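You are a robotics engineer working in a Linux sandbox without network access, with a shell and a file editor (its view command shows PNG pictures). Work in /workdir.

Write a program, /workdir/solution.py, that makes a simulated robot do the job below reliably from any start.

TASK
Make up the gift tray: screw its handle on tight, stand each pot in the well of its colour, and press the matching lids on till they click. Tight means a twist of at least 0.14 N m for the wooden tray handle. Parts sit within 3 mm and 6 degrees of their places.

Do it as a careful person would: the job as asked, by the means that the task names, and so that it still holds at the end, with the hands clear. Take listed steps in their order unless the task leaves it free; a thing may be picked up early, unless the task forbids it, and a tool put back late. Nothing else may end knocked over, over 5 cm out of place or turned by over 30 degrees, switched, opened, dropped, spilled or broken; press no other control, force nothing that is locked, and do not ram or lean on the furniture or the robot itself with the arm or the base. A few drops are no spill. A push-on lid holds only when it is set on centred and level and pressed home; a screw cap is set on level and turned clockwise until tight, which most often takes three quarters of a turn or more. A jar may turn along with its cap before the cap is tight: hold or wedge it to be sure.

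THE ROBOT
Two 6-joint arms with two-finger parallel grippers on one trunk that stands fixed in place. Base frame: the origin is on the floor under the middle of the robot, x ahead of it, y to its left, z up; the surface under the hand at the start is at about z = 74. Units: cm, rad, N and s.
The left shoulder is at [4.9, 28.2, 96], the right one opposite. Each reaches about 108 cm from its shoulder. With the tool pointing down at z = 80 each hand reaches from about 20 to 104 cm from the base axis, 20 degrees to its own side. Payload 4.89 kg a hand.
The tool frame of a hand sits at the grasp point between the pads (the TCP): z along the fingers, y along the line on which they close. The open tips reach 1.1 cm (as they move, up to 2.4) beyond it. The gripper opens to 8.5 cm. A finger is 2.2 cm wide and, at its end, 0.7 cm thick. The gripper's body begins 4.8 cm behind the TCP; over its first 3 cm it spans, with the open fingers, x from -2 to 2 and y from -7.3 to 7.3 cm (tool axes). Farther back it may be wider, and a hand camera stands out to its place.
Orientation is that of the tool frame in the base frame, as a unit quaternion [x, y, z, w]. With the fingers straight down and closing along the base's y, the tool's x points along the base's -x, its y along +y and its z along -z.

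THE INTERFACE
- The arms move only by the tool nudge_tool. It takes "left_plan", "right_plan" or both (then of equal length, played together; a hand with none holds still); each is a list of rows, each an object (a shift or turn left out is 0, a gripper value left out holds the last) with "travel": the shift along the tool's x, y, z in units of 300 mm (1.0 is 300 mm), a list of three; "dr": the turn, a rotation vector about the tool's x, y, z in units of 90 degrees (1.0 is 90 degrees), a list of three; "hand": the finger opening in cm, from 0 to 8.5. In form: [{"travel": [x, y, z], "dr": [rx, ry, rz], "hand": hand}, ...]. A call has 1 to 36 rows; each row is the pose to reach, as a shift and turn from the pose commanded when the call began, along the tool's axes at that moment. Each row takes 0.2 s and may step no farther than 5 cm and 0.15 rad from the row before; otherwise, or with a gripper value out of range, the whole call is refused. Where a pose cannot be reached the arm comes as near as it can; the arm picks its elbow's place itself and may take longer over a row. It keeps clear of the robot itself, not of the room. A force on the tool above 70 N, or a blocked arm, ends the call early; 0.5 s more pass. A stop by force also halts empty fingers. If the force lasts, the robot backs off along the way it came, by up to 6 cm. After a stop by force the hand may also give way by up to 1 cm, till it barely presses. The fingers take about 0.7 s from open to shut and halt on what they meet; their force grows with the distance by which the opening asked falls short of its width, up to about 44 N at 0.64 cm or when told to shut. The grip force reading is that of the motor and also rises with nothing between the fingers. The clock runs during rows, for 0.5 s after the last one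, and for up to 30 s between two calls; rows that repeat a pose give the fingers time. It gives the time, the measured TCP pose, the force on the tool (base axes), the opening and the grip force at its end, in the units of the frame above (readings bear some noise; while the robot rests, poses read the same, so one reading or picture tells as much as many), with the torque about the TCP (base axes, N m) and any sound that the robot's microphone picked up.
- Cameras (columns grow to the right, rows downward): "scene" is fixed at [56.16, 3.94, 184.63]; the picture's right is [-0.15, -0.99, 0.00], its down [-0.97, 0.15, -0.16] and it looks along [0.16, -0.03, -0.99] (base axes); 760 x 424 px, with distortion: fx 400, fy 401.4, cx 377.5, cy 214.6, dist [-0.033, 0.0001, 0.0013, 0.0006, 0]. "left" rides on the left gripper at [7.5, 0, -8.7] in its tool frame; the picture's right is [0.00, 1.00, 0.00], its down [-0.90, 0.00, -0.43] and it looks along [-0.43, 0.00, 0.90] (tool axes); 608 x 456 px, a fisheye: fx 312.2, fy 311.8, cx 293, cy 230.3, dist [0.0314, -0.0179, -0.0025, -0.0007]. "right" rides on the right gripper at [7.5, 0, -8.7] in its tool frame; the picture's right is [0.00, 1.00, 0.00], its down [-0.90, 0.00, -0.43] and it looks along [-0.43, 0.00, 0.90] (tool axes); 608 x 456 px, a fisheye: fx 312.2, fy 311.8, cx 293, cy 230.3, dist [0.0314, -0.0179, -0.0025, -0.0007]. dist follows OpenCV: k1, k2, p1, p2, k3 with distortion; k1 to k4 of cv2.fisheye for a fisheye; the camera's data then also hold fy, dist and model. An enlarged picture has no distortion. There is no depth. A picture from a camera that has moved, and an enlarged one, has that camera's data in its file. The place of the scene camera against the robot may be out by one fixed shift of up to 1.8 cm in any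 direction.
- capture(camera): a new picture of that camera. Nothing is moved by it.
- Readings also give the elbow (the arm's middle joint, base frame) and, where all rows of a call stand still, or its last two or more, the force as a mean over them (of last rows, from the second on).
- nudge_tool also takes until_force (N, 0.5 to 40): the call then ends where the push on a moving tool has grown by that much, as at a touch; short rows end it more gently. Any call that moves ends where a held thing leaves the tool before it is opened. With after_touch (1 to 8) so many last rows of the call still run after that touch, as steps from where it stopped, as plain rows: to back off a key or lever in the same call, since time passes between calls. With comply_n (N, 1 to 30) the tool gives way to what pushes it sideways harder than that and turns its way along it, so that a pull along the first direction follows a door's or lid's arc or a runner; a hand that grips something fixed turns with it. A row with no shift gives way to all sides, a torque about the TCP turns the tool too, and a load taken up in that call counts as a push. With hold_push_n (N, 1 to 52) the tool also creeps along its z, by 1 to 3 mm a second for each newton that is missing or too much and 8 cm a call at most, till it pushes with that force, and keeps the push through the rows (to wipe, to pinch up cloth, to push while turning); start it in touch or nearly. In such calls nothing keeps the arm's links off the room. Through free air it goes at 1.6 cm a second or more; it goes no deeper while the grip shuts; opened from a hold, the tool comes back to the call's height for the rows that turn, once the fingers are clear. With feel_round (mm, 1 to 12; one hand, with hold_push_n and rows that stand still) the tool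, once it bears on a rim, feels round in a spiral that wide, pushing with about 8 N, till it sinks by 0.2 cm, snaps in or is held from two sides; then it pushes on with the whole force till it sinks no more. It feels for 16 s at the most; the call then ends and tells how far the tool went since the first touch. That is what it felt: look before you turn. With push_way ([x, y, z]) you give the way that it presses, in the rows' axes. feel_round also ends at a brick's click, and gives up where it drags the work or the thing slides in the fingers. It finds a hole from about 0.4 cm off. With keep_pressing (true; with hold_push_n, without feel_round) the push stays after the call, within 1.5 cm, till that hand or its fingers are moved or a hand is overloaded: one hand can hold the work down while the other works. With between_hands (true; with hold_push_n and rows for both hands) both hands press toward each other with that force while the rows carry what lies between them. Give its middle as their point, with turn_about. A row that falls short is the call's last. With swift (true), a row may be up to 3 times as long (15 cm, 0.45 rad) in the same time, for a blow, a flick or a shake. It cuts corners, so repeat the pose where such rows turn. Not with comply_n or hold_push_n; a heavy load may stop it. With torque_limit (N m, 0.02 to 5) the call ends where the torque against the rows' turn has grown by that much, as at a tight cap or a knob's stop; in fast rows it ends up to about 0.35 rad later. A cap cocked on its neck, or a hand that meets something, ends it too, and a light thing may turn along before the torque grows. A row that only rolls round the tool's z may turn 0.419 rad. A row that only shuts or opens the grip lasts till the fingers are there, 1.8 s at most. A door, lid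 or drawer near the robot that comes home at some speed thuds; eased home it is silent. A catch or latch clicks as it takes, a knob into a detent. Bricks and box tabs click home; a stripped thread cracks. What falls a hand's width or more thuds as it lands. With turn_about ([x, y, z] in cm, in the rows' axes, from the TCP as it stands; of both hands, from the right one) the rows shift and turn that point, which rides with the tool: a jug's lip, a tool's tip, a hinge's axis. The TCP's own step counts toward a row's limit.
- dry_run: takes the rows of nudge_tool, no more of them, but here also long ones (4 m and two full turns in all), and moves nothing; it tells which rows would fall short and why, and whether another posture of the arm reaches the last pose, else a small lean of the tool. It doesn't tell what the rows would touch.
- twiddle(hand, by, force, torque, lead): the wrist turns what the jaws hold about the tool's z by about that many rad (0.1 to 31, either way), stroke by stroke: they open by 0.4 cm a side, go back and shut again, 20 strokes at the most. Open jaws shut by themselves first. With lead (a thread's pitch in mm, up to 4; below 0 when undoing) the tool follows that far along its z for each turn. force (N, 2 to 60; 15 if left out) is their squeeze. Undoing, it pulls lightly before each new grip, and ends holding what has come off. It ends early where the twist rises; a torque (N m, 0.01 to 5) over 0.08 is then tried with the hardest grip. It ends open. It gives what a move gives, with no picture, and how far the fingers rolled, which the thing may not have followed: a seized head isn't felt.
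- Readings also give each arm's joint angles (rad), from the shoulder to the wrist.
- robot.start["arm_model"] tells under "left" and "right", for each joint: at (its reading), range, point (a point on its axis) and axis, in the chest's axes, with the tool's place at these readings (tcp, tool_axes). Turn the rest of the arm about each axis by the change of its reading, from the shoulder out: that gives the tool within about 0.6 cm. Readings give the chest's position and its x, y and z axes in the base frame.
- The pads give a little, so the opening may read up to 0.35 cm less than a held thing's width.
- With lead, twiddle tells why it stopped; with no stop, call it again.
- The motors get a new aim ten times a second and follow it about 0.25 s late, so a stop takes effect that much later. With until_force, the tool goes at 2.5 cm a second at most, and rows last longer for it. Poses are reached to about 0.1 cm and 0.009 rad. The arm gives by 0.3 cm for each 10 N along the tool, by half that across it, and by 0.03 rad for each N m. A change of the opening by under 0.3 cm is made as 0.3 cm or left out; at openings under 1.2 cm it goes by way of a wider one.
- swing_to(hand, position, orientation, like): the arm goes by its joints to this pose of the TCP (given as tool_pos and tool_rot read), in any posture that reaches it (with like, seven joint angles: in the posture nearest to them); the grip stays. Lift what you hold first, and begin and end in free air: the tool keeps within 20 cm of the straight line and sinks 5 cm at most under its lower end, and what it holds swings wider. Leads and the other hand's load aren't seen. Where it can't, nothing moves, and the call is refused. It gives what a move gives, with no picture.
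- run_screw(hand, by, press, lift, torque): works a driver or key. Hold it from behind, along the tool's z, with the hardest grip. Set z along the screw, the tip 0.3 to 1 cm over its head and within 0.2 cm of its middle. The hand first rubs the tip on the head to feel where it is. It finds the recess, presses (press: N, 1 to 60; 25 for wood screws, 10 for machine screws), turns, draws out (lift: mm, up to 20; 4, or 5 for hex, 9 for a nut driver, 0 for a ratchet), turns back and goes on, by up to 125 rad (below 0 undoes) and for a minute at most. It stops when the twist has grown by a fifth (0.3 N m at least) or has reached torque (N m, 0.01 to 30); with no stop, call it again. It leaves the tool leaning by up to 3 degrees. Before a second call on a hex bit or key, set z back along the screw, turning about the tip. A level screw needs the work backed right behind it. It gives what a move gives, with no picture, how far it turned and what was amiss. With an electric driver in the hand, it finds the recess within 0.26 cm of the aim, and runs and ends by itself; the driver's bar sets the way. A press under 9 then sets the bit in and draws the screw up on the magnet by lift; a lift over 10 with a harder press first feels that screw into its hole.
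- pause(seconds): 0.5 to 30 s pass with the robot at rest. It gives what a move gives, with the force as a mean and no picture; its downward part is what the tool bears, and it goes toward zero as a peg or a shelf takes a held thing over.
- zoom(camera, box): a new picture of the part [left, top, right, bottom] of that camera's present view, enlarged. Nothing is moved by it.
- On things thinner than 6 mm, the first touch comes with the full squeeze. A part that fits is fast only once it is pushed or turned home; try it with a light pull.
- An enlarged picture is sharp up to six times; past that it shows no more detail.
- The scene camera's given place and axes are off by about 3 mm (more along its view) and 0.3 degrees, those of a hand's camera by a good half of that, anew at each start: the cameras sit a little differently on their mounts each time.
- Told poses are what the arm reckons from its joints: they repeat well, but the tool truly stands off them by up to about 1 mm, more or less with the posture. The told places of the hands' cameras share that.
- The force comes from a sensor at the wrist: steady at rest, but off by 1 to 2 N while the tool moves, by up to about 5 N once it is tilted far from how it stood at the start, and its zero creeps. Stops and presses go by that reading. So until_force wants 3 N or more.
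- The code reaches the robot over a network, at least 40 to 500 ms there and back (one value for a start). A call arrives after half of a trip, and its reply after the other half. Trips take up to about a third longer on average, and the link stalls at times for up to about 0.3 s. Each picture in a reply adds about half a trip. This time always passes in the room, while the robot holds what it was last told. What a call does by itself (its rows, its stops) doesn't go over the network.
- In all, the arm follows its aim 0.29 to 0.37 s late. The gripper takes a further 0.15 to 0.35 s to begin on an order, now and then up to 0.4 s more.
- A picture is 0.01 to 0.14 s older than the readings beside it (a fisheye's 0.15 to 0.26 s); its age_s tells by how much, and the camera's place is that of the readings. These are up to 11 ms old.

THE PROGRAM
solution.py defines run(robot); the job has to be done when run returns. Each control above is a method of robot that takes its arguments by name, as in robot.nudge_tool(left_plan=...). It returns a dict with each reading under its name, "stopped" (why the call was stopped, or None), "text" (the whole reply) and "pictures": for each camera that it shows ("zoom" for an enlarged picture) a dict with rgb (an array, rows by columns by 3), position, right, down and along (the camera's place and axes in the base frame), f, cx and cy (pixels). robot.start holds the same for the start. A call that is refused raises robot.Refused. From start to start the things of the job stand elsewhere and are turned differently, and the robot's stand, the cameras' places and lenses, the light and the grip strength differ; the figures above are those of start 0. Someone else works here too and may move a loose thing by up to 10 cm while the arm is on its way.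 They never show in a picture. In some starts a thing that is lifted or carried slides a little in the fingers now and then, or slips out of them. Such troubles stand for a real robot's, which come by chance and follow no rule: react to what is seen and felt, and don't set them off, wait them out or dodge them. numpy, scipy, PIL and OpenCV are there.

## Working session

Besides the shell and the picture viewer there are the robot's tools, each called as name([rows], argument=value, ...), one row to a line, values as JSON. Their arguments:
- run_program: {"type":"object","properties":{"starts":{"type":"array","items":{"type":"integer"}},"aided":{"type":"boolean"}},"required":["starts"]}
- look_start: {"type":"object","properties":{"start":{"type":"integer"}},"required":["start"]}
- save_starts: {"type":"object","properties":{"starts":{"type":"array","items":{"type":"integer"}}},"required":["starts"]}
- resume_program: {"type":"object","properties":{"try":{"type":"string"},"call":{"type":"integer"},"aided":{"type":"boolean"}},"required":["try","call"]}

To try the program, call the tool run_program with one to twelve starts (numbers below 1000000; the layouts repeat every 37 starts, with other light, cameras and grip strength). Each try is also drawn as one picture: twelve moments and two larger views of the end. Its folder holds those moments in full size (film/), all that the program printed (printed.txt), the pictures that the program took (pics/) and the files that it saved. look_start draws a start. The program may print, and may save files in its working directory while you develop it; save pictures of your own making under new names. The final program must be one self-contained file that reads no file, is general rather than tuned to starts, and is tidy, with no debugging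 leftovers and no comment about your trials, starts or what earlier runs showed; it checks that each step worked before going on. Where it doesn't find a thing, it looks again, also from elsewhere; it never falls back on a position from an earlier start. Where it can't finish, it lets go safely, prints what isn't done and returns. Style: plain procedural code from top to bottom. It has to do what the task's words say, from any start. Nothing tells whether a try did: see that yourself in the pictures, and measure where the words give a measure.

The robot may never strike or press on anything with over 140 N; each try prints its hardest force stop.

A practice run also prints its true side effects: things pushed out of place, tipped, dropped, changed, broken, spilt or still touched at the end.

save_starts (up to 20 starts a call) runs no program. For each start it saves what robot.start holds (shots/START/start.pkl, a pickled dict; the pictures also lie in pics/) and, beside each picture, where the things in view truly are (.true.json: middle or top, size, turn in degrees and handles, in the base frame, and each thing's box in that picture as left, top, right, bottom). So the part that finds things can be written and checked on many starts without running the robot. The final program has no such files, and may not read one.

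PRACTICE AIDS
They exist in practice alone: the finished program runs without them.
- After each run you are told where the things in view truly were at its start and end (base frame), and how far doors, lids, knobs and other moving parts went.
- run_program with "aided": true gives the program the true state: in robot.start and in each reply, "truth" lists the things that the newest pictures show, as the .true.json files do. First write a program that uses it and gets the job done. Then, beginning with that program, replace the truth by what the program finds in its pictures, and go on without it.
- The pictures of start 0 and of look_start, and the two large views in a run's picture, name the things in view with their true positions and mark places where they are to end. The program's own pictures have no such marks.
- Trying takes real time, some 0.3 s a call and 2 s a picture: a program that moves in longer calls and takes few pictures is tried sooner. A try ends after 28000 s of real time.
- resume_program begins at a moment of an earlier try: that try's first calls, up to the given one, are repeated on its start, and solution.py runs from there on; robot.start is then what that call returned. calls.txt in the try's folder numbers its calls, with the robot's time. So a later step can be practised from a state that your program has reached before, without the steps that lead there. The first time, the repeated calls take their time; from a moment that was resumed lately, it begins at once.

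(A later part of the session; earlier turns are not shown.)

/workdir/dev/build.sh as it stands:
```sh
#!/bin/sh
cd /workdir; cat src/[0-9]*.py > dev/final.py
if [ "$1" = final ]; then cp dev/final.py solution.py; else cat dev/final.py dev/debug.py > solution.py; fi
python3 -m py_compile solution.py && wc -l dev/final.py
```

View /workdir/tmp_a.jpg

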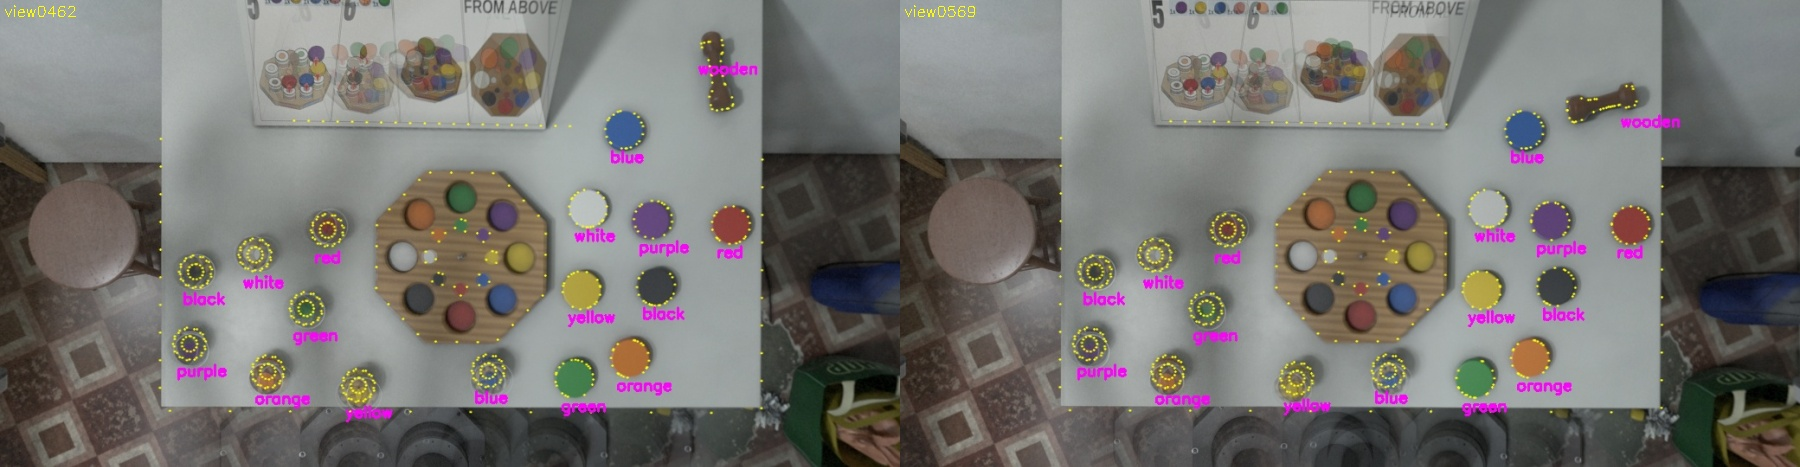

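View /workdir/tmp_b.jpg

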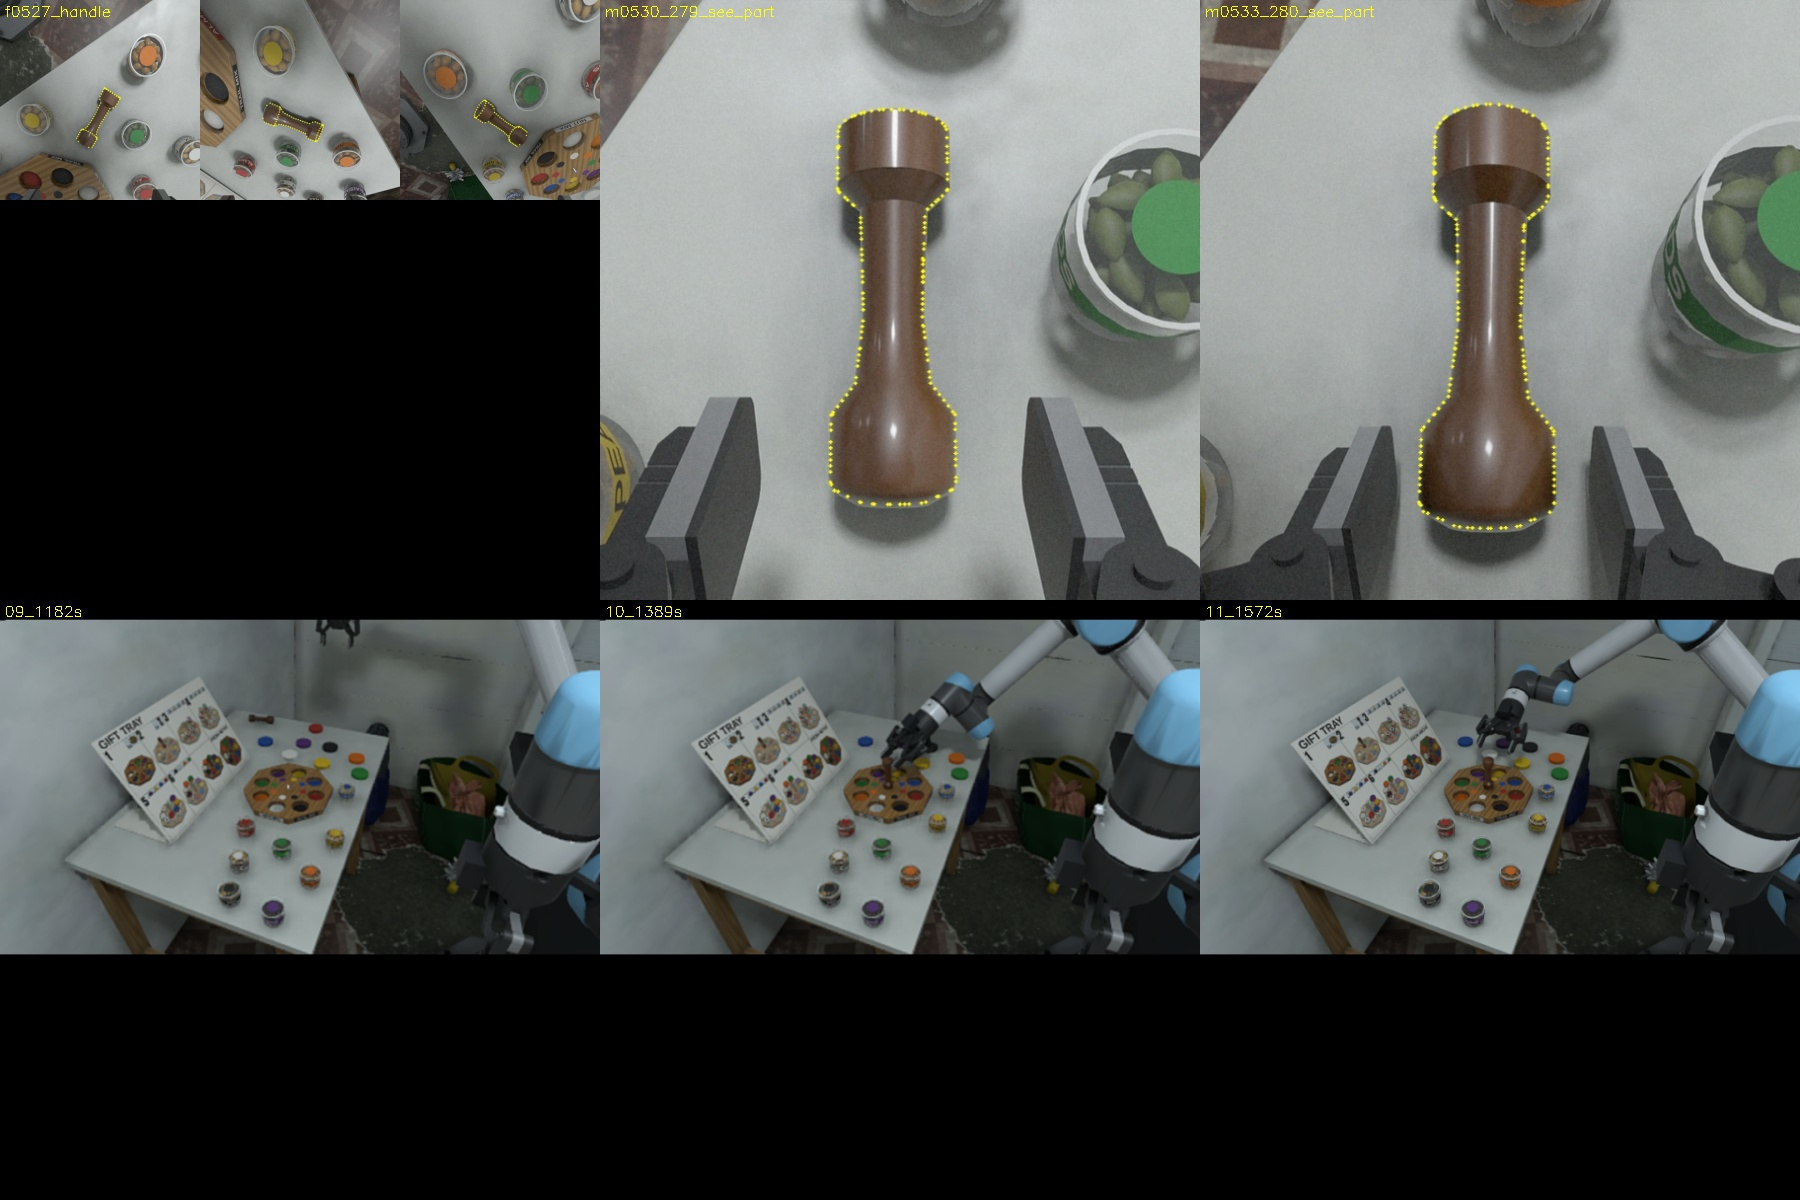

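```bash
cd /workdir && dev/build.sh final && cmp solution.py dev/final.py && echo same && awk 'length>120' solution.py | wc -l && grep -n -i -E 'debug|pickle|open\(|imwrite|truth|start [0-9]|trial' solution.py; python -m pyflakes solution.py 2>/dev/null; cp solution.py old/solution_037.py; cat src/2_see.py
```

```text
1385 dev/final.py
same
0

# ---------------------------------------------------------------- pictures

def posed(picture):
    """The picture with its camera's place and axes as one pose."""
    pose = shift(picture['position'])
    pose[:3, :3] = np.transpose([picture['right'], picture['down'], picture['along']])
    return dict(picture, pose=pose)


def project(picture, points):
    x, y, z = np.moveaxis((points - place(picture['pose'])) @ picture['pose'][:3, :3], -1, 0)
    scale = 1 / np.maximum(z, 1e-3)
    if picture.get('model') == 'fisheye':
        r = np.hypot(x, y) + 1e-9
        angle = np.arctan2(r, z)
        scale = angle * np.polyval([*picture['dist'][::-1], 1], angle ** 2) / r
    fx, fy = picture['f'], picture.get('fy', picture['f'])
    return np.stack([fx * scale * x + picture['cx'], fy * scale * y + picture['cy']], -1)


def back_project(view, pixels, height):
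    """The points at a given height that a pinhole picture shows at these pixels."""
    flat = (pixels - np.array([view['cx'], view['cy']])) / view['f']
    rays = flat @ view['pose'][:3, :2].T + view['pose'][:3, 2]
    return place(view['pose']) + rays * (height - view['pose'][2, 3]) / rays[..., 2:]


def sample(image, pixels):
    pixels = np.asarray(pixels, np.float32)
    return cv2.remap(image, pixels[..., 0], pixels[..., 1], cv2.INTER_LINEAR)


def pixels_per_cm(picture, pose):
    return picture['f'] / np.linalg.norm(place(pose) - place(picture['pose']))


def shadow(picture, body, pose):
    """The mask of the pixels that a solid covers."""
    mask = np.zeros(picture['rgb'].shape[:2], np.uint8)
    pixels = np.round(np.clip(project(picture, placed(pose, body)), -5000, 5000) * 8).astype(np.int32)
    for low, high in zip(pixels, pixels[1:]):
        cv2.fillConvexPoly(mask, cv2.convexHull(np.vstack([low, high])), 1, shift=3)
    return mask


def contour(picture, shape, pose):
    """The points of a shape that show as edges, and the direction across each edge in the picture."""
    pixels = project(picture, placed(pose, shape))
    if shape.shape[1] == 2:
        points, normals = shape[:, 0], (pixels[:, 1] - pixels[:, 0])[:, ::-1] * [1, -1]
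    else:
        soft = cv2.GaussianBlur(shadow(picture, shape, pose).astype(np.float32), (0, 0), 2)
        normals = np.stack([sample(cv2.Sobel(soft, -1, *d), pixels) for d in ((1, 0), (0, 1))], -1)
        depth = sample(soft, pixels)
        rim = np.argwhere((depth < 0.72) & (np.linalg.norm(normals, axis=-1) > 0.5))
        rim = rim[np.argsort(depth[tuple(rim.T)])]
        cells = pixels[tuple(rim.T)] // max(3, 0.2 * pixels_per_cm(picture, pose))
        keep = tuple(rim[np.unique(cells, axis=0, return_index=True)[1]].T)
        points, normals = shape[keep], normals[keep]
    return points, (normals / np.linalg.norm(normals, axis=1, keepdims=True)).astype(np.float32)


def slopes(picture, blur):
    """The change of each colour along the rows and the columns, as a share of the brightness round about."""
    image = picture['rgb'].astype(np.float32)
    smooth, around = cv2.GaussianBlur(image, (0, 0), blur), cv2.blur(image, (int(blur * 12) | 1,) * 2) + 25
    return [cv2.Sobel(smooth, -1, *d, scale=blur * 2.5 / 8) / around for d in ((1, 0), (0, 1))]


def edge_score(gx, gy, nx, ny):
    """Near 1 where the colour changes along the normal, near 0 where it is even, else below 0."""
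    across = np.linalg.norm(gx * nx + gy * ny, axis=-1)
    along = np.linalg.norm(gy * nx - gx * ny, axis=-1)
    return (across - along) / (across + along + 0.15)


def match(picture, shape, pose, shifts, turns=(), steps=(0.15, 0.05, 0.015), hidden=None):
    """Fits a shape to the picture's edges, from coarse to fine, and gives its pose and a score.

    shifts and turns list the directions and axes in which it is free, each with its range.
    """
    spans = [span for _, span in [*shifts, *turns]]
    middle = shape.mean((0, 1))
    lever = np.sqrt(np.mean(np.sum((shape - middle) ** 2, -1)))
    for step in steps:
        points, normals = contour(picture, shape, pose)
        if hidden is not None and len(points):
            free = sample(1 - hidden, project(picture, placed(pose, points))[None])[0] > 0
            points, normals = points[free], normals[free]
        if len(points) < 12:
            return pose, 0.0
        sizes = [step] * len(shifts) + [step / lever] * len(turns)
        grid = np.array(list(itertools.product(*[np.arange(-np.ceil(span / size), np.ceil(span / size) + 1) * size
                                                 for span, size in zip(spans, sizes)])))
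        pivot = placed(pose, middle)[0]
        poses = shift(-pivot) @ pose
        for (axis, _), angles in zip(turns, grid.T[len(shifts):]):
            poses = turn(axis, angles) @ poses
        poses = shift(pivot + grid[:, :len(shifts)] @ np.array([way for way, _ in shifts])) @ poses
        gx, gy = slopes(picture, max(1.2, 0.6 * step * pixels_per_cm(picture, pose)))
        scores = []
        for part in np.array_split(poses, len(poses) // 3000 + 1):
            pixels = project(picture, placed(part, points))
            scores.extend(edge_score(sample(gx, pixels), sample(gy, pixels), normals[:, :1], normals[:, 1:]).mean(1))
        pose, spans = poses[np.argmax(scores)], [1.3 * size for size in sizes]
    return pose, float(np.max(scores))


def level(span):
    return [(X, span), (Y, span)]


# ---------------------------------------------------------------- finding things on the whole table

def merit(picture, points):
    """How well a picture shows these points: best right under its camera, not at all beyond its borders."""
    pixels = project(picture, points)
    inside = np.minimum(pixels, picture['rgb'].shape[1::-1] - pixels - 1).min(-1)
    aside = np.linalg.norm((points - place(picture['pose']))[..., :2], axis=-1)
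    return np.clip(inside / 60, 0, 1) ** 2 * np.exp(-(aside / 12) ** 2)


def top_view(pictures, height):
    """Joins pictures into a plan of the level at this height, as if seen from far above."""
    view = posed({'position': [80, 0, height + 1000], 'right': -Y, 'down': -X, 'along': -Z,
                  'f': 8000, 'cx': 520, 'cy': 300})
    ground = back_project(view, np.stack(np.meshgrid(range(1040), range(540)), -1), height)
    total, weights = 0, 1e-30
    for picture in pictures:
        weight = merit(picture, ground)[..., None]
        total, weights = total + weight * sample(picture['rgb'], project(picture, ground)), weights + weight
    return dict(view, rgb=(total / weights).astype(np.float32))


def search(view, shape, stances):
    """The places in a plan where a shape that stands in any of these ways fits, the best first."""
    gx, gy = slopes(view, 1.5)
    edges = [edge_score(gx, gy, float(np.cos(a)), float(np.sin(a))) for a in np.arange(16) * np.pi / 16]
    maps, middles = [], []
    for stance in stances:
        points, normals = contour(view, shape, shift(80 * X) @ stance)
        points = placed(stance, points)
        offsets = np.round(project(view, points) - project(view, points.mean(0))).astype(int)
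        bins = np.round(np.arctan2(normals[:, 1], normals[:, 0]) / np.pi * 16).astype(int) % 16
        maps.append(sum(np.roll(edges[k], -offset[::-1], (0, 1)) for k, offset in zip(bins, offsets)) / len(points))
        middles.append(points.mean(0))
    best = np.max(maps, 0)
    peaks = np.argwhere(best == maximum_filter(best, 25))
    for row, column in peaks[np.argsort(-best[tuple(peaks.T)])]:
        k = np.argmax([scores[row, column] for scores in maps])
        yield shift(back_project(view, np.array([column, row]), middles[k][2]) - middles[k]) @ stances[k]


def room_on_table(points):
    """How far these points lie inside the table's edges and clear of the card."""
    x, y, _ = np.moveaxis(points - place(things['table']), -1, 0)
    card = (points - place(things['card'])) @ things['card'][:3, :3]
    return np.min([x, TABLE_DEPTH - x, TABLE_WIDTH / 2 - abs(y),
                   np.maximum(-card[..., 0], abs(card[..., 1]) - CARD_WIDTH / 2)], 0)


def colour_at(picture, pose, centre, radius):
    points = np.array([circle(share * radius, centre, 12) for share in (0.3, 0.7, 1)])
    return np.log(np.median(sample(picture['rgb'], project(picture, placed(pose, points))), (0, 1)) + 10)


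def colour_gap(a, b):
    """How unlike two colours are; brightness counts for less than hue."""
    brighter = np.mean(a - b, -1)
    return np.linalg.norm(a - b - brighter[..., None], axis=-1) + 0.4 * abs(brighter)


def tint_of(side, colour):
    """How a colour looks to a hand's camera."""
    dots = state['tints'][side]
    if colour in COLOURS:
        return dots[state['wells'][colour]]
    return np.log(np.array(WOOD) + 10) + dots.mean(0) - PLAIN_TINTS.mean(0)


def find_tray(pictures):
    """Finds the tray and, once the colours of its dots are known, which way round it lies."""
    view = top_view(pictures, TRAY_TOP)
    stances = shift(TRAY_TOP * Z) @ turn(Z, np.radians(np.arange(0, 45, 3)))
    pose, score = match(view, TRAY, next(search(view, TRAY, stances)), level(0.4), [(Z, 0.05)])
    if score < 0.2:
        raise RuntimeError('the tray is not to be seen')
    dots = np.array([colour_at(view, pose, centre, 0.6) for centre in DOT_PLACES])
    misfits = [sum(colour_gap(np.roll(dots, -k, 0), tints).sum() for tints in state['tints'].values())
               for k in range(8)]
    set_tray(pose @ turn(Z, np.argmin(misfits) * np.pi / 4))


def set_tray(pose):
    for part in seated:
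        things[part] = pose @ np.linalg.inv(things['tray']) @ things[part]
    things['tray'] = pose


def seat(part):
    kind, colour = part
    centre = ORIGIN if kind == 'handle' else WELL_PLACES[state['wells'][colour]]
    return things['tray'] @ shift(centre + SEAT_HEIGHT[kind] * Z)


def find_furniture(pictures):
    view = top_view(pictures, TABLE_TOP)
    x, y, _ = place(things['tray'])
    table, _ = match(view, TABLE, shift([x - 22, y, TABLE_TOP]), [(X, 14), (Y, 22)], [(Z, 0.03)], (0.5, 0.15))
    card, _ = match(view, CARD, table @ shift(42 * X), level(7), [(Z, 0.15)], (0.3, 0.1))
    things.update(table=table, card=card)


def is_vacant(point):
    """Whether a point lies over the table, beside the tray and away from the parts that are known."""
    known = [middle_of(part[0], things[part]) for part in PARTS if part in things]
    return (room_on_table(point) > 0 and apart(shift(point), things['tray']) > TRAY_RADIUS
            and apart(shift(point), shift([ORIGIN, *known])).min() > 3.5)


def find_parts(pictures, kind):
    """Finds the loose parts of one kind and tells them apart by colour. An unsure find is only kept as a hint."""
    sought = [part for part in PARTS if part[0] == kind and part not in things]
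    if not sought:
        return
    shape, lying = FAR_LOOKS[kind], kind == 'handle'
    stances = resting(kind, RESTS[kind][0], np.arange(48) * np.pi / 24) if lying else resting(kind, 0)
    stances = shift(TABLE_TOP * Z) @ stances
    view = top_view(pictures, placed(stances[0], shape)[..., 2].mean())
    spots = (pose for pose in search(view, shape, stances) if is_vacant(middle_of(kind, pose)))
    found = []
    for pose in itertools.islice(spots, len(sought) + 4):
        picture = max(pictures, key=lambda picture: merit(picture, middle_of(kind, pose)))
        pose, score = match(picture, shape, pose, level(0.6), [(Z, 0.08)] * lying, (0.15, 0.05))
        seen = colour_at(picture, pose, LENGTH[kind] * Z, 0.7)
        found.append((pose, [score - 0.5 * (not lying) * colour_gap(seen, tint_of(picture['side'], colour))
                             for _, colour in sought]))
    scores = np.transpose([scores for _, scores in found])
    for i, j in zip(*linear_sum_assignment(-scores)):
        record = things if scores[i, j] > FAR_SCORE[kind] else state['hints']
        record[sought[i]] = found[j][0]


# ---------------------------------------------------------------- finding one part, however it lies

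def facing(picture, kind, middles, axes):
    """The poses of a part with these middles and axes and its x toward the camera, and how far its top faces that."""
    toward = place(picture['pose']) - middles
    across = np.cross(axes, toward)
    across /= np.linalg.norm(across, axis=-1, keepdims=True)
    poses = shift(middles - axes * LENGTH[kind] / 2)
    poses[..., :3, :3] = np.stack([np.cross(across, axes), across, axes], -1)
    return poses, np.sum(toward * axes, -1, keepdims=True) / np.linalg.norm(toward, axis=-1, keepdims=True)


def stroke_scores(picture, gradients, drawing, poses, above):
    """How well the strokes that show lie on the picture's edges, for each pose."""
    strokes, marks = drawing
    starts, ends = [project(picture, placed(poses, strokes[:, k])).astype(np.float32) for k in (0, 1)]
    lengths = np.linalg.norm(ends - starts, axis=-1) + 1e-9
    dx, dy = np.moveaxis((ends - starts) / lengths[..., None], -1, 0)[..., None]
    scores = edge_score(*[sample(gradient, starts) for gradient in gradients], dy, -dx)
    return np.average(scores, 1, lengths * np.clip((marks == 0) + 2 * marks * above, 0, 1))


def likeness(picture, tint, kind, middles, axes, step):
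    """How well each guess at a part's middle and axis agrees with a picture's edges and with the part's colour."""
    blur = max(1.2, 0.6 * step * pixels_per_cm(picture, shift(middles.mean(0))))
    gradients = slopes(picture, blur)
    colours = np.log(cv2.GaussianBlur(picture['rgb'].astype(np.float32), (0, 0), 2) + 10)
    paint = cv2.GaussianBlur(np.exp(-(colour_gap(colours, tint) / 0.4) ** 2), (0, 0), blur)
    spots, marks = PAINT[kind]
    scores = []
    for batch in np.array_split(np.arange(len(axes)), len(axes) // 2000 + 1):
        poses, above = facing(picture, kind, middles[batch], axes[batch])
        painted = np.average(sample(paint, project(picture, placed(poses, spots[:, 0]))), 1, marks * above >= 0)
        scores.extend(stroke_scores(picture, gradients, SKETCH[kind], poses, above) * np.minimum(0.3 + 2 * painted, 1))
    return np.array(scores)


def guesses(kind, point, count=70000):
    """Middles and axes of a part that lies or leans anywhere round a point."""
    random = state['random']
    tilts = np.where(random.random(count) < 0.4, np.arccos(random.uniform(-1, 1, count)),
                     random.choice(RESTS[kind], count, p=(0.85, 0.15)))
    middles = point + random.uniform(-11, 11, (count, 3))
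    by_tray = apart(shift(middles), things['tray']) < TRAY_RADIUS + 1
    floors = TABLE_TOP + by_tray * random.uniform(0, 5 if kind == 'lid' else 2.3, count)
    middles[:, 2] = floors + middle_height(kind, tilts)
    return middles, (turn(Z, random.uniform(0, 2 * np.pi, count)) @ turn(Y, tilts))[:, :3, 2]


def settled(kind, middle, axis):
    """The pose of a part; where it is about at rest on the table or the tray, exactly that."""
    tilt, yaw = np.arccos(axis[2]), np.arctan2(axis[1], axis[0])
    for floor, rest in itertools.product((TABLE_TOP, TRAY_TOP), RESTS[kind]):
        pose = shift([*middle[:2], floor]) @ resting(kind, rest, [yaw])[0]
        if abs(tilt - rest) < 0.12 and abs(middle_of(kind, pose)[2] - middle[2]) < 0.3:
            return pose
    return shift(middle) @ turn(Z, yaw) @ turn(Y, tilt) @ shift(-LENGTH[kind] / 2 * Z)


def shows_hollow(picture, middle, axis):
    """Above 0 where the picture speaks for a lid's open side facing along this axis, below 0 for the other way."""
    above = facing(picture, 'lid', middle, axis)[1][0]
    seen_face = facing(picture, 'lid', middle[None], np.sign(above) * axis[None])
    return above * (stroke_scores(picture, slopes(picture, 1.2), HOLLOW, *seen_face)[0] - 0.18)


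def fit_anyhow(pictures, tint, kind, point):
    """The pose and the score of a part in several pictures. The best of many guesses are refined step by step."""
    taken = cKDTree([ORIGIN] + [middle_of(part[0], things[part]) for part in PARTS if part in things])
    middles, axes = [values[None] for values in guesses(kind, point)]
    for step, keep in zip(np.geomspace(0.4, 0.02, 12), np.geomspace(400, 8, 12).astype(int)):
        perched = (kind == 'pot') & (axes[..., 2] < -0.5) & (middles[..., 2] > TABLE_TOP + 2.3)
        doubts = (taken.query(middles)[0] < (2.5 if kind == 'pot' else 1.5)) + 0.12 * perched
        scores = np.mean([likeness(picture, tint, kind, middles.reshape(-1, 3), axes.reshape(-1, 3), step)
                          for picture in pictures], 0).reshape(doubts.shape) - doubts
        columns = np.argsort(-scores.max(0))[:keep]
        best = scores.argmax(0)[columns], columns
        noise = state['random'].normal(0, 0.6 * step, (2, min(6000 // keep, 200), keep, 3))
        noise[:, 0] = 0
        middles, axes = middles[best] + noise[0], axes[best] + noise[1] / 2.5
        axes /= np.linalg.norm(axes, axis=-1, keepdims=True)
        axes[1::6] *= -1
        middles[..., 2] = np.maximum(middles[..., 2], TABLE_TOP - 0.08 + middle_height(kind, np.arccos(axes[..., 2])))
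    middle, axis = middles[0, 0], axes[0, 0]
    if kind == 'lid' and sum(shows_hollow(picture, middle, axis) for picture in pictures) > 0:
        axis = -axis
    return settled(kind, middle, axis), scores.max()
```

run_program(starts=[30,31,32,33,34,35,36,100,101,65], aided=false)

```text
start 30: the program ran to its end; ended at 1176 s after 551 calls; force stops 0; side effects: none; picture: runs/037_start30/film.png
truly, at the start (base frame, cm): wooden gift tray middle [81.6, -2.5, 75.7], turned -95.0 degrees; red band pot middle [73.6, 25.7, 76.1], turned -129.0 degrees; blue band pot middle [64.0, 18.2, 76.1], turned 174.0 degrees; yellow band pot middle [85.6, 27.9, 76.1], turned -163.0 degrees; purple band pot middle [64.9, 31.4, 76.1], turned 55.0 degrees; green band pot middle [74.6, 35.4, 76.1], turned -46.0 degrees; orange band pot middle [88.6, 36.0, 76.1], turned -95.0 degrees; white band pot middle [85.0, 19.6, 76.1], turned 144.0 degrees; black band pot middle [73.8, 16.3, 76.1], turned -121.0 degrees; red pot lid middle [66.1, -22.4, 74.6], turned 63.0 degrees; blue pot lid middle [78.9, -21.3, 74.6], turned -73.0 degrees; yellow pot lid middle [75.1, -30.2, 74.6], turned -54.0 degrees; purple pot lid middle [85.7, -32.4, 74.6], turned 1.0 degrees; green pot lid middle [94.0, -30.2, 74.6], turned 43.0 degrees; orange pot lid middle [62.0, -9.8, 74.6], turned 31.0 degrees; white pot lid middle [64.4, -37.3, 74.6], turned 30.0 degrees
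truly, at the end (base frame, cm): wooden gift tray middle [81.7, -2.5, 75.7], turned -95.0 degrees; red band pot middle [73.3, -1.6, 76.8], turned -132.0 degrees; blue band pot middle [75.2, -7.8, 76.8], turned 125.0 degrees; yellow band pot middle [80.9, -10.8, 76.8], turned 118.0 degrees; purple band pot middle [87.1, -8.9, 76.8], turned 67.0 degrees; green band pot middle [90.1, -3.2, 76.8], turned 58.0 degrees; orange band pot middle [88.1, 2.9, 76.8], turned -22.0 degrees; white band pot middle [82.4, 5.9, 76.8], turned 84.0 degrees; black band pot middle [76.4, 4.0, 76.8], turned -172.0 degrees; red pot lid middle [73.3, -1.6, 78.6], turned 15.0 degrees; blue pot lid middle [75.2, -7.8, 78.6], turned -136.0 degrees; yellow pot lid middle [80.9, -10.8, 78.6], turned 46.0 degrees; purple pot lid middle [87.1, -8.9, 78.6], turned -19.0 degrees; green pot lid middle [90.1, -3.2, 78.6], turned 106.0 degrees; orange pot lid middle [88.1, 2.9, 78.6], turned 55.0 degrees; white pot lid middle [82.4, 5.9, 78.6], turned 10.0 degrees
Trouble: the green lid is not where it was
The gift tray is made up.

start 31: the program ran to its end; ended at 1399 s after 593 calls; force stops 0; side effects: none; picture: runs/037_start31/film.png
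truly, at the start (base frame, cm): wooden gift tray middle [85.5, 3.5, 75.7], turned -90.0 degrees; red band pot middle [85.5, 20.4, 76.1], turned -154.0 degrees; blue band pot middle [76.4, 28.0, 76.1], turned 81.0 degrees; yellow band pot middle [94.3, 38.8, 76.1], turned -28.0 degrees; purple band pot middle [73.5, 40.2, 76.1], turned -4.0 degrees; green band pot middle [105.0, 31.8, 76.1], turned 73.0 degrees; orange band pot middle [69.4, 29.1, 76.1], turned 89.0 degrees; white band pot middle [95.9, 23.6, 76.1], turned -143.0 degrees; black band pot middle [86.2, 31.4, 76.1], turned 5.0 degrees; red pot lid middle [79.7, -31.6, 74.6], turned 16.0 degrees; blue pot lid middle [74.3, -14.1, 74.6], turned 65.0 degrees; yellow pot lid middle [66.6, 6.7, 74.6], turned -30.0 degrees; purple pot lid middle [70.0, -24.2, 74.6], turned 56.0 degrees; green pot lid middle [98.2, -29.0, 74.6], turned 55.0 degrees; orange pot lid middle [67.0, -3.5, 74.6], turned -17.0 degrees; white pot lid middle [68.9, -33.8, 74.6], turned -156.0 degrees
truly, at the end (base frame, cm): wooden gift tray middle [85.4, 3.6, 75.7], turned -89.0 degrees; red band pot middle [76.9, 3.7, 76.8], turned 98.0 degrees; blue band pot middle [79.4, -2.5, 76.8], turned 105.0 degrees; yellow band pot middle [85.4, -4.8, 76.8], turned 54.0 degrees; purple band pot middle [91.6, -2.2, 76.8], turned 117.0 degrees; green band pot middle [93.8, 3.7, 76.8], turned 147.0 degrees; orange band pot middle [91.4, 9.6, 76.8], turned 130.0 degrees; white band pot middle [85.4, 12.1, 76.8], turned -76.0 degrees; black band pot middle [79.4, 9.7, 76.8], turned -57.0 degrees; red pot lid middle [76.9, 3.7, 78.6], turned -20.0 degrees; blue pot lid middle [79.4, -2.5, 78.6], turned 18.0 degrees; yellow pot lid middle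 [85.4, -4.8, 78.6], turned -5.0 degrees; purple pot lid middle [91.6, -2.2, 78.6], turned -136.0 degrees; green pot lid middle [93.8, 3.7, 78.6], turned 51.0 degrees; orange pot lid middle [91.4, 9.6, 78.6], turned -157.0 degrees; white pot lid middle [85.4, 12.1, 78.6], turned -32.0 degrees
Trouble: the green pot does not go down into its place
The gift tray is made up.

start 32: the program ran to its end; ended at 1240 s after 511 calls; force stops 0; side effects: none; picture: runs/037_start32/film.png
truly, at the start (base frame, cm): wooden gift tray middle [84.0, -6.1, 75.7], turned -91.0 degrees; red band pot middle [70.9, 27.7, 76.1], turned -56.0 degrees; blue band pot middle [97.4, 13.4, 76.1], turned 149.0 degrees; yellow band pot middle [79.3, 26.0, 76.1], turned -58.0 degrees; purple band pot middle [89.4, 30.7, 76.1], turned 121.0 degrees; green band pot middle [102.3, 22.8, 76.1], turned -33.0 degrees; orange band pot middle [72.1, 18.0, 76.1], turned 22.0 degrees; white band pot middle [69.9, 10.6, 76.1], turned -78.0 degrees; black band pot middle [89.1, 22.3, 76.1], turned -63.0 degrees; red pot lid middle [69.3, -35.8, 74.6], turned -110.0 degrees; blue pot lid middle [100.2, -43.2, 74.6], turned 122.0 degrees; yellow pot lid middle [77.1, -24.6, 74.6], turned -88.0 degrees; purple pot lid middle [89.3, -36.4, 74.6], turned 172.0 degrees; green pot lid middle [65.4, -16.0, 74.6], turned 99.0 degrees; orange pot lid middle [87.9, -25.1, 74.6], turned 175.0 degrees; white pot lid middle [69.4, -45.5, 74.6], turned 78.0 degrees
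truly, at the end (base frame, cm): wooden gift tray middle [83.8, -6.2, 75.7], turned -91.0 degrees; red band pot middle [75.3, -6.1, 76.8], turned -6.0 degrees; blue band pot middle [77.7, -12.0, 76.8], turned 132.0 degrees; yellow band pot middle [83.7, -14.7, 76.8], turned 96.0 degrees; purple band pot middle [89.6, -12.5, 76.8], turned 140.0 degrees; green band pot middle [92.4, -6.4, 76.8], turned -49.0 degrees; orange band pot middle [89.8, -0.4, 76.8], turned -31.0 degrees; white band pot middle [84.0, 2.1, 76.8], turned -125.0 degrees; black band pot middle [78.0, -0.2, 76.8], turned -127.0 degrees; red pot lid middle [75.3, -6.1, 78.6], turned -124.0 degrees; blue pot lid middle [77.7, -12.0, 78.6], turned 96.0 degrees; yellow pot lid middle [83.7, -14.7, 78.6], turned -106.0 degrees; purple pot lid middle [89.6, -12.5, 78.6], turned -165.0 degrees; green pot lid middle [92.4, -6.4, 78.6], turned 78.0 degrees; orange pot lid middle [89.8, -0.4, 78.6], turned 129.0 degrees; white pot lid middle [84.0, 2.1, 78.6], turned 60.0 degrees
The gift tray is made up.

start 33: the program ran to its end; ended at 1260 s after 507 calls; force stops 0; side effects: none; picture: runs/037_start33/film.png
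truly, at the start (base frame, cm): wooden gift tray middle [80.9, 3.4, 75.7], turned -90.0 degrees; red band pot middle [97.2, 29.6, 76.1], turned 140.0 degrees; blue band pot middle [86.4, 20.2, 76.1], turned -15.0 degrees; yellow band pot middle [91.9, 39.5, 76.1], turned 82.0 degrees; purple band pot middle [65.1, 22.9, 76.1], turned -5.0 degrees; green band pot middle [78.1, 21.7, 76.1], turned -56.0 degrees; orange band pot middle [67.6, 38.5, 76.1], turned -25.0 degrees; white band pot middle [85.7, 31.6, 76.1], turned 121.0 degrees; black band pot middle [93.5, 19.6, 76.1], turned -1.0 degrees; red pot lid middle [77.0, -17.1, 74.6], turned 172.0 degrees; blue pot lid middle [84.9, -15.3, 74.6], turned -177.0 degrees; yellow pot lid middle [84.1, -29.4, 74.6], turned -13.0 degrees; purple pot lid middle [94.9, -26.2, 74.6], turned 5.0 degrees; green pot lid middle [64.2, 11.0, 74.6], turned -176.0 degrees; orange pot lid middle [93.4, -16.9, 74.6], turned -111.0 degrees; white pot lid middle [66.0, -30.5, 74.6], turned -114.0 degrees
truly, at the end (base frame, cm): wooden gift tray middle [80.9, 3.3, 75.7], turned -89.0 degrees; red band pot middle [72.5, 3.3, 76.8], turned 89.0 degrees; blue band pot middle [74.9, -2.7, 76.8], turned -46.0 degrees; yellow band pot middle [80.9, -5.2, 76.8], turned 130.0 degrees; purple band pot middle [86.9, -2.7, 76.8], turned -88.0 degrees; green band pot middle [89.3, 3.3, 76.8], turned -85.0 degrees; orange band pot middle [86.8, 9.3, 76.8], turned 63.0 degrees; white band pot middle [80.9, 11.7, 76.8], turned 58.0 degrees; black band pot middle [74.9, 9.1, 76.8], turned -55.0 degrees; red pot lid middle [72.5, 3.3, 78.6], turned 132.0 degrees; blue pot lid middle [74.9, -2.7, 78.6], turned -161.0 degrees; yellow pot lid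 middle [80.9, -5.2, 78.6], turned 36.0 degrees; purple pot lid middle [86.9, -2.7, 78.6], turned 42.0 degrees; green pot lid middle [89.3, 3.3, 78.6], turned 160.0 degrees; orange pot lid middle [86.8, 9.3, 78.6], turned -97.0 degrees; white pot lid middle [80.9, 11.7, 78.6], turned 168.0 degrees
Trouble: the orange lid is not where it was
The gift tray is made up.

start 34: the program ran to its end; ended at 1423 s after 517 calls; force stops 0; side effects: none; picture: runs/037_start34/film.png
truly, at the start (base frame, cm): wooden gift tray middle [71.0, 3.8, 75.7], turned 175.0 degrees; red band pot middle [91.8, 5.6, 76.1], turned 12.0 degrees; blue band pot middle [67.1, 23.7, 76.1], turned 88.0 degrees; yellow band pot middle [89.8, 14.5, 76.1], turned -22.0 degrees; purple band pot middle [80.4, 31.7, 76.1], turned -90.0 degrees; green band pot middle [97.4, 42.3, 76.1], turned 23.0 degrees; orange band pot middle [68.8, 34.5, 76.1], turned 151.0 degrees; white band pot middle [93.9, 35.1, 76.1], turned -177.0 degrees; black band pot middle [60.0, 39.0, 76.1], turned -6.0 degrees; red pot lid middle [65.8, -16.4, 74.6], turned 114.0 degrees; blue pot lid middle [101.4, -33.6, 74.6], turned -80.0 degrees; yellow pot lid middle [94.3, -4.5, 74.6], turned 131.0 degrees; purple pot lid middle [91.0, -23.5, 74.6], turned -57.0 degrees; green pot lid middle [74.6, -15.0, 74.6], turned 86.0 degrees; orange pot lid middle [78.3, -23.6, 74.6], turned 171.0 degrees; white pot lid middle [61.5, -35.7, 74.6], turned -169.0 degrees
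truly, at the end (base frame, cm): wooden gift tray middle [71.0, 3.9, 75.7], turned 175.0 degrees; red band pot middle [71.7, 12.3, 76.8], turned -139.0 degrees; blue band pot middle [65.6, 10.4, 76.8], turned 29.0 degrees; yellow band pot middle [62.7, 4.6, 76.8], turned -41.0 degrees; purple band pot middle [64.5, -1.6, 76.8], turned -61.0 degrees; green band pot middle [70.3, -4.5, 76.8], turned 54.0 degrees; orange band pot middle [76.6, -2.5, 76.8], turned 76.0 degrees; white band pot middle [79.5, 3.2, 76.8], turned 116.0 degrees; black band pot middle [77.4, 9.4, 76.8], turned -38.0 degrees; red pot lid middle [71.7, 12.3, 78.6], turned 102.0 degrees; blue pot lid middle [65.6, 10.4, 78.6], turned -164.0 degrees; yellow pot lid middle [62.7, 4.6, 78.6], turned 23.0 degrees; purple pot lid middle [64.5, -1.6, 78.6], turned -109.0 degrees; green pot lid middle [70.3, -4.5, 78.6], turned 158.0 degrees; orange pot lid middle [76.6, -2.5, 78.6], turned 124.0 degrees; white pot lid middle [79.5, 3.2, 78.6], turned 163.0 degrees
Trouble: the wooden handle is not where it was
The gift tray is made up.

start 35: the program ran to its end; ended at 1076 s after 469 calls; force stops 0; side effects: none; picture: runs/037_start35/film.png
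truly, at the start (base frame, cm): wooden gift tray middle [81.9, -4.6, 75.7], turned -88.0 degrees; red band pot middle [63.2, 2.3, 76.1], turned -110.0 degrees; blue band pot middle [63.6, -5.7, 76.1], turned 128.0 degrees; yellow band pot middle [99.1, 27.5, 76.1], turned -87.0 degrees; purple band pot middle [71.2, 29.1, 76.1], turned 103.0 degrees; green band pot middle [82.4, 24.2, 76.1], turned 36.0 degrees; orange band pot middle [76.4, 14.2, 76.1], turned 158.0 degrees; white band pot middle [87.3, 13.7, 76.1], turned -28.0 degrees; black band pot middle [67.2, 19.8, 76.1], turned -26.0 degrees; red pot lid middle [65.1, -28.5, 74.6], turned 50.0 degrees; blue pot lid middle [83.6, -29.0, 74.6], turned 178.0 degrees; yellow pot lid middle [64.8, -18.2, 74.6], turned -88.0 degrees; purple pot lid middle [95.0, -30.1, 74.6], turned -106.0 degrees; green pot lid middle [86.5, -45.9, 74.6], turned -111.0 degrees; orange pot lid middle [74.0, -31.4, 74.6], turned 165.0 degrees; white pot lid middle [63.9, -37.8, 74.6], turned 34.0 degrees
truly, at the end (base frame, cm): wooden gift tray middle [82.0, -4.8, 75.7], turned -89.0 degrees; red band pot middle [73.6, -4.9, 76.8], turned -96.0 degrees; blue band pot middle [76.3, -10.9, 76.8], turned 74.0 degrees; yellow band pot middle [82.2, -13.4, 76.8], turned -12.0 degrees; purple band pot middle [88.2, -10.8, 76.8], turned 128.0 degrees; green band pot middle [90.5, -4.5, 76.8], turned 81.0 degrees; orange band pot middle [87.9, 1.2, 76.8], turned 85.0 degrees; white band pot middle [81.8, 3.6, 76.8], turned -86.0 degrees; black band pot middle [76.0, 0.9, 76.8], turned -89.0 degrees; red pot lid middle [73.6, -4.9, 78.6], turned 43.0 degrees; blue pot lid middle [76.3, -10.9, 78.6], turned 139.0 degrees; yellow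 pot lid middle [82.2, -13.4, 78.6], turned 19.0 degrees; purple pot lid middle [88.2, -10.8, 78.6], turned -86.0 degrees; green pot lid middle [90.5, -4.5, 78.6], turned -106.0 degrees; orange pot lid middle [87.9, 1.2, 78.6], turned 156.0 degrees; white pot lid middle [81.8, 3.6, 78.6], turned 19.0 degrees
The gift tray is made up.

start 36: the program ran to its end; ended at 1188 s after 469 calls; force stops 0; side effects: none; picture: runs/037_start36/film.png
truly, at the start (base frame, cm): wooden gift tray middle [83.3, 4.3, 75.7], turned -85.0 degrees; red band pot middle [92.9, 24.6, 76.1], turned -71.0 degrees; blue band pot middle [61.8, 19.0, 76.1], turned 139.0 degrees; yellow band pot middle [81.1, 33.8, 76.1], turned 100.0 degrees; purple band pot middle [88.9, 33.9, 76.1], turned 54.0 degrees; green band pot middle [68.8, 38.7, 76.1], turned 46.0 degrees; orange band pot middle [64.7, -2.5, 76.1], turned -160.0 degrees; white band pot middle [80.2, 25.2, 76.1], turned -66.0 degrees; black band pot middle [67.1, 30.8, 76.1], turned -88.0 degrees; red pot lid middle [68.7, -26.1, 74.6], turned 143.0 degrees; blue pot lid middle [83.3, -17.0, 74.6], turned 175.0 degrees; yellow pot lid middle [73.6, -13.6, 74.6], turned 168.0 degrees; purple pot lid middle [92.4, -15.9, 74.6], turned -120.0 degrees; green pot lid middle [64.5, -11.6, 74.6], turned -111.0 degrees; orange pot lid middle [96.8, -28.0, 74.6], turned -45.0 degrees; white pot lid middle [64.3, -36.3, 74.6], turned -29.0 degrees
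truly, at the end (base frame, cm): wooden gift tray middle [83.3, 4.5, 75.7], turned -86.0 degrees; red band pot middle [74.8, 3.8, 76.8], turned -79.0 degrees; blue band pot middle [77.8, -2.0, 76.8], turned 72.0 degrees; yellow band pot middle [83.9, -3.9, 76.8], turned 112.0 degrees; purple band pot middle [89.7, -1.1, 76.8], turned 62.0 degrees; green band pot middle [91.8, 5.1, 76.8], turned 98.0 degrees; orange band pot middle [88.7, 10.9, 76.8], turned -28.0 degrees; white band pot middle [82.8, 12.8, 76.8], turned -121.0 degrees; black band pot middle [77.0, 9.9, 76.8], turned -111.0 degrees; red pot lid middle [74.8, 3.8, 78.6], turned 108.0 degrees; blue pot lid middle [77.8, -2.0, 78.6], turned 128.0 degrees; yellow pot lid middle [83.9, -3.9, 78.6], turned -175.0 degrees; purple pot lid middle [89.7, -1.1, 78.6], turned -68.0 degrees; green pot lid middle [91.8, 5.1, 78.6], turned 86.0 degrees; orange pot lid middle [88.7, 10.9, 78.6], turned -60.0 degrees; white pot lid middle [82.8, 12.9, 78.6], turned 72.0 degrees
The gift tray is made up.

start 100: the program ran to its end; ended at 1327 s after 563 calls; force stops 0; side effects: none; picture: runs/037_start100/film.png
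truly, at the start (base frame, cm): wooden gift tray middle [82.2, -12.4, 75.7], turned -87.0 degrees; red band pot middle [106.0, 15.7, 76.1], turned -33.0 degrees; blue band pot middle [62.5, -4.6, 76.1], turned 100.0 degrees; yellow band pot middle [88.9, 11.9, 76.1], turned -33.0 degrees; purple band pot middle [66.4, 5.3, 76.1], turned -144.0 degrees; green band pot middle [72.9, 28.6, 76.1], turned 11.0 degrees; orange band pot middle [64.5, 17.8, 76.1], turned 56.0 degrees; white band pot middle [79.6, 9.1, 76.1], turned -94.0 degrees; black band pot middle [62.5, -12.1, 76.1], turned -29.0 degrees; red pot lid middle [93.2, -30.5, 74.6], turned 87.0 degrees; blue pot lid middle [71.8, -30.8, 74.6], turned -69.0 degrees; yellow pot lid middle [79.1, -51.0, 74.6], turned 28.0 degrees; purple pot lid middle [80.7, -31.8, 74.6], turned 114.0 degrees; green pot lid middle [63.6, -24.6, 74.6], turned 170.0 degrees; orange pot lid middle [105.5, -44.6, 74.6], turned -160.0 degrees; white pot lid middle [63.6, -47.3, 74.6], turned 8.0 degrees
truly, at the end (base frame, cm): wooden gift tray middle [82.2, -12.6, 75.7], turned -88.0 degrees; red band pot middle [73.9, -12.9, 76.8], turned -147.0 degrees; blue band pot middle [76.5, -18.7, 76.8], turned 46.0 degrees; yellow band pot middle [82.4, -21.1, 76.8], turned -27.0 degrees; purple band pot middle [88.4, -18.2, 76.8], turned 158.0 degrees; green band pot middle [90.8, -12.2, 76.8], turned 41.0 degrees; orange band pot middle [88.0, -6.5, 76.8], turned -10.0 degrees; white band pot middle [81.9, -4.2, 76.8], turned -151.0 degrees; black band pot middle [76.1, -6.8, 76.8], turned -48.0 degrees; red pot lid middle [73.9, -12.9, 78.6], turned 46.0 degrees; blue pot lid middle [76.5, -18.7, 78.6], turned -91.0 degrees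; yellow pot lid middle [82.4, -21.1, 78.6], turned 158.0 degrees; purple pot lid middle [88.4, -18.2, 78.6], turned 65.0 degrees; green pot lid middle [90.8, -12.2, 78.6], turned 100.0 degrees; orange pot lid middle [88.0, -6.5, 78.6], turned 131.0 degrees; white pot lid middle [81.9, -4.2, 78.6], turned -6.0 degrees
Trouble: the red pot is not where it was
The gift tray is made up.

start 101: the program ran to its end; ended at 1221 s after 527 calls; force stops 0; side effects: none; picture: runs/037_start101/film.png
truly, at the start (base frame, cm): wooden gift tray middle [89.4, 15.6, 75.7], turned -90.0 degrees; red band pot middle [89.0, 32.5, 76.1], turned 164.0 degrees; blue band pot middle [74.1, 41.6, 76.1], turned 32.0 degrees; yellow band pot middle [97.8, 49.9, 76.1], turned -35.0 degrees; purple band pot middle [70.1, 17.4, 76.1], turned -31.0 degrees; green band pot middle [74.2, 50.3, 76.1], turned -179.0 degrees; orange band pot middle [65.1, 45.4, 76.1], turned -26.0 degrees; white band pot middle [97.1, 34.6, 76.1], turned 11.0 degrees; black band pot middle [71.5, 31.7, 76.1], turned 71.0 degrees; red pot lid middle [78.9, -13.2, 74.6], turned -22.0 degrees; blue pot lid middle [98.5, -8.1, 74.6], turned -86.0 degrees; yellow pot lid middle [100.7, -21.4, 74.6], turned -40.0 degrees; purple pot lid middle [71.5, 5.3, 74.6], turned -164.0 degrees; green pot lid middle [75.9, -3.4, 74.6], turned 125.0 degrees; orange pot lid middle [89.8, -4.3, 74.6], turned 44.0 degrees; white pot lid middle [69.5, -16.8, 74.6], turned -77.0 degrees
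truly, at the end (base frame, cm): wooden gift tray middle [89.4, 15.6, 75.7], turned -90.0 degrees; red band pot middle [80.9, 15.8, 76.8], turned 59.0 degrees; blue band pot middle [83.3, 9.7, 76.8], turned 4.0 degrees; yellow band pot middle [89.2, 7.1, 76.8], turned -28.0 degrees; purple band pot middle [95.5, 9.6, 76.8], turned -165.0 degrees; green band pot middle [97.8, 15.5, 76.8], turned 169.0 degrees; orange band pot middle [95.4, 21.5, 76.8], turned 13.0 degrees; white band pot middle [89.4, 24.0, 76.8], turned 81.0 degrees; black band pot middle [83.4, 21.7, 76.8], turned 14.0 degrees; red pot lid middle [80.9, 15.8, 78.6], turned -51.0 degrees; blue pot lid middle [83.3, 9.7, 78.6], turned -115.0 degrees; yellow pot lid middle [89.2, 7.1, 78.6], turned -28.0 degrees; purple pot lid middle [95.5, 9.6, 78.6], turned -120.0 degrees; green pot lid middle [97.8, 15.5, 78.6], turned 180.0 degrees; orange pot lid middle [95.4, 21.5, 78.6], turned 47.0 degrees; white pot lid middle [89.4, 24.0, 78.6], turned 20.0 degrees
Trouble: the purple pot slipped out of the fingers
The gift tray is made up.

start 65: the program ran to its end; ended at 1287 s after 517 calls; force stops 0; side effects: none; picture: runs/037_start65/film.png
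truly, at the start (base frame, cm): wooden gift tray middle [80.3, -0.5, 75.7], turned -179.0 degrees; red band pot middle [95.2, 24.8, 76.1], turned -156.0 degrees; blue band pot middle [61.4, -4.9, 76.1], turned -67.0 degrees; yellow band pot middle [87.0, 20.9, 76.1], turned -90.0 degrees; purple band pot middle [71.1, 21.4, 76.1], turned -176.0 degrees; green band pot middle [76.3, 30.9, 76.1], turned -179.0 degrees; orange band pot middle [62.0, 7.2, 76.1], turned -124.0 degrees; white band pot middle [79.2, 17.2, 76.1], turned -38.0 degrees; black band pot middle [84.6, 34.1, 76.1], turned -112.0 degrees; red pot lid middle [104.1, -33.4, 74.6], turned 172.0 degrees; blue pot lid middle [93.3, -24.7, 74.6], turned -146.0 degrees; yellow pot lid middle [65.2, -30.3, 74.6], turned -76.0 degrees; purple pot lid middle [93.6, -35.1, 74.6], turned 21.0 degrees; green pot lid middle [65.5, -20.7, 74.6], turned 94.0 degrees; orange pot lid middle [78.9, -28.5, 74.6], turned -150.0 degrees; white pot lid middle [63.4, -42.5, 74.6], turned -122.0 degrees
truly, at the end (base frame, cm): wooden gift tray middle [80.2, -0.4, 75.7], turned -179.0 degrees; red band pot middle [80.1, 8.0, 76.8], turned -82.0 degrees; blue band pot middle [74.1, 5.4, 76.8], turned -26.0 degrees; yellow band pot middle [71.7, -0.5, 76.8], turned -153.0 degrees; purple band pot middle [74.3, -6.5, 76.8], turned -171.0 degrees; green band pot middle [80.4, -9.0, 76.8], turned 62.0 degrees; orange band pot middle [86.2, -6.2, 76.8], turned -99.0 degrees; white band pot middle [88.5, -0.2, 76.8], turned -28.0 degrees; black band pot middle [86.1, 5.7, 76.8], turned -163.0 degrees; red pot lid middle [80.1, 8.0, 78.6], turned 132.0 degrees; blue pot lid middle [74.1, 5.4, 78.6], turned 55.0 degrees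; yellow pot lid middle [71.7, -0.5, 78.6], turned -83.0 degrees; purple pot lid middle [74.3, -6.5, 78.6], turned -23.0 degrees; green pot lid middle [80.4, -9.0, 78.6], turned 53.0 degrees; orange pot lid middle [86.2, -6.2, 78.6], turned 107.0 degrees; white pot lid middle [88.5, -0.2, 78.6], turned 127.0 degrees
Trouble: the green lid is not where it was
The gift tray is made up.
```

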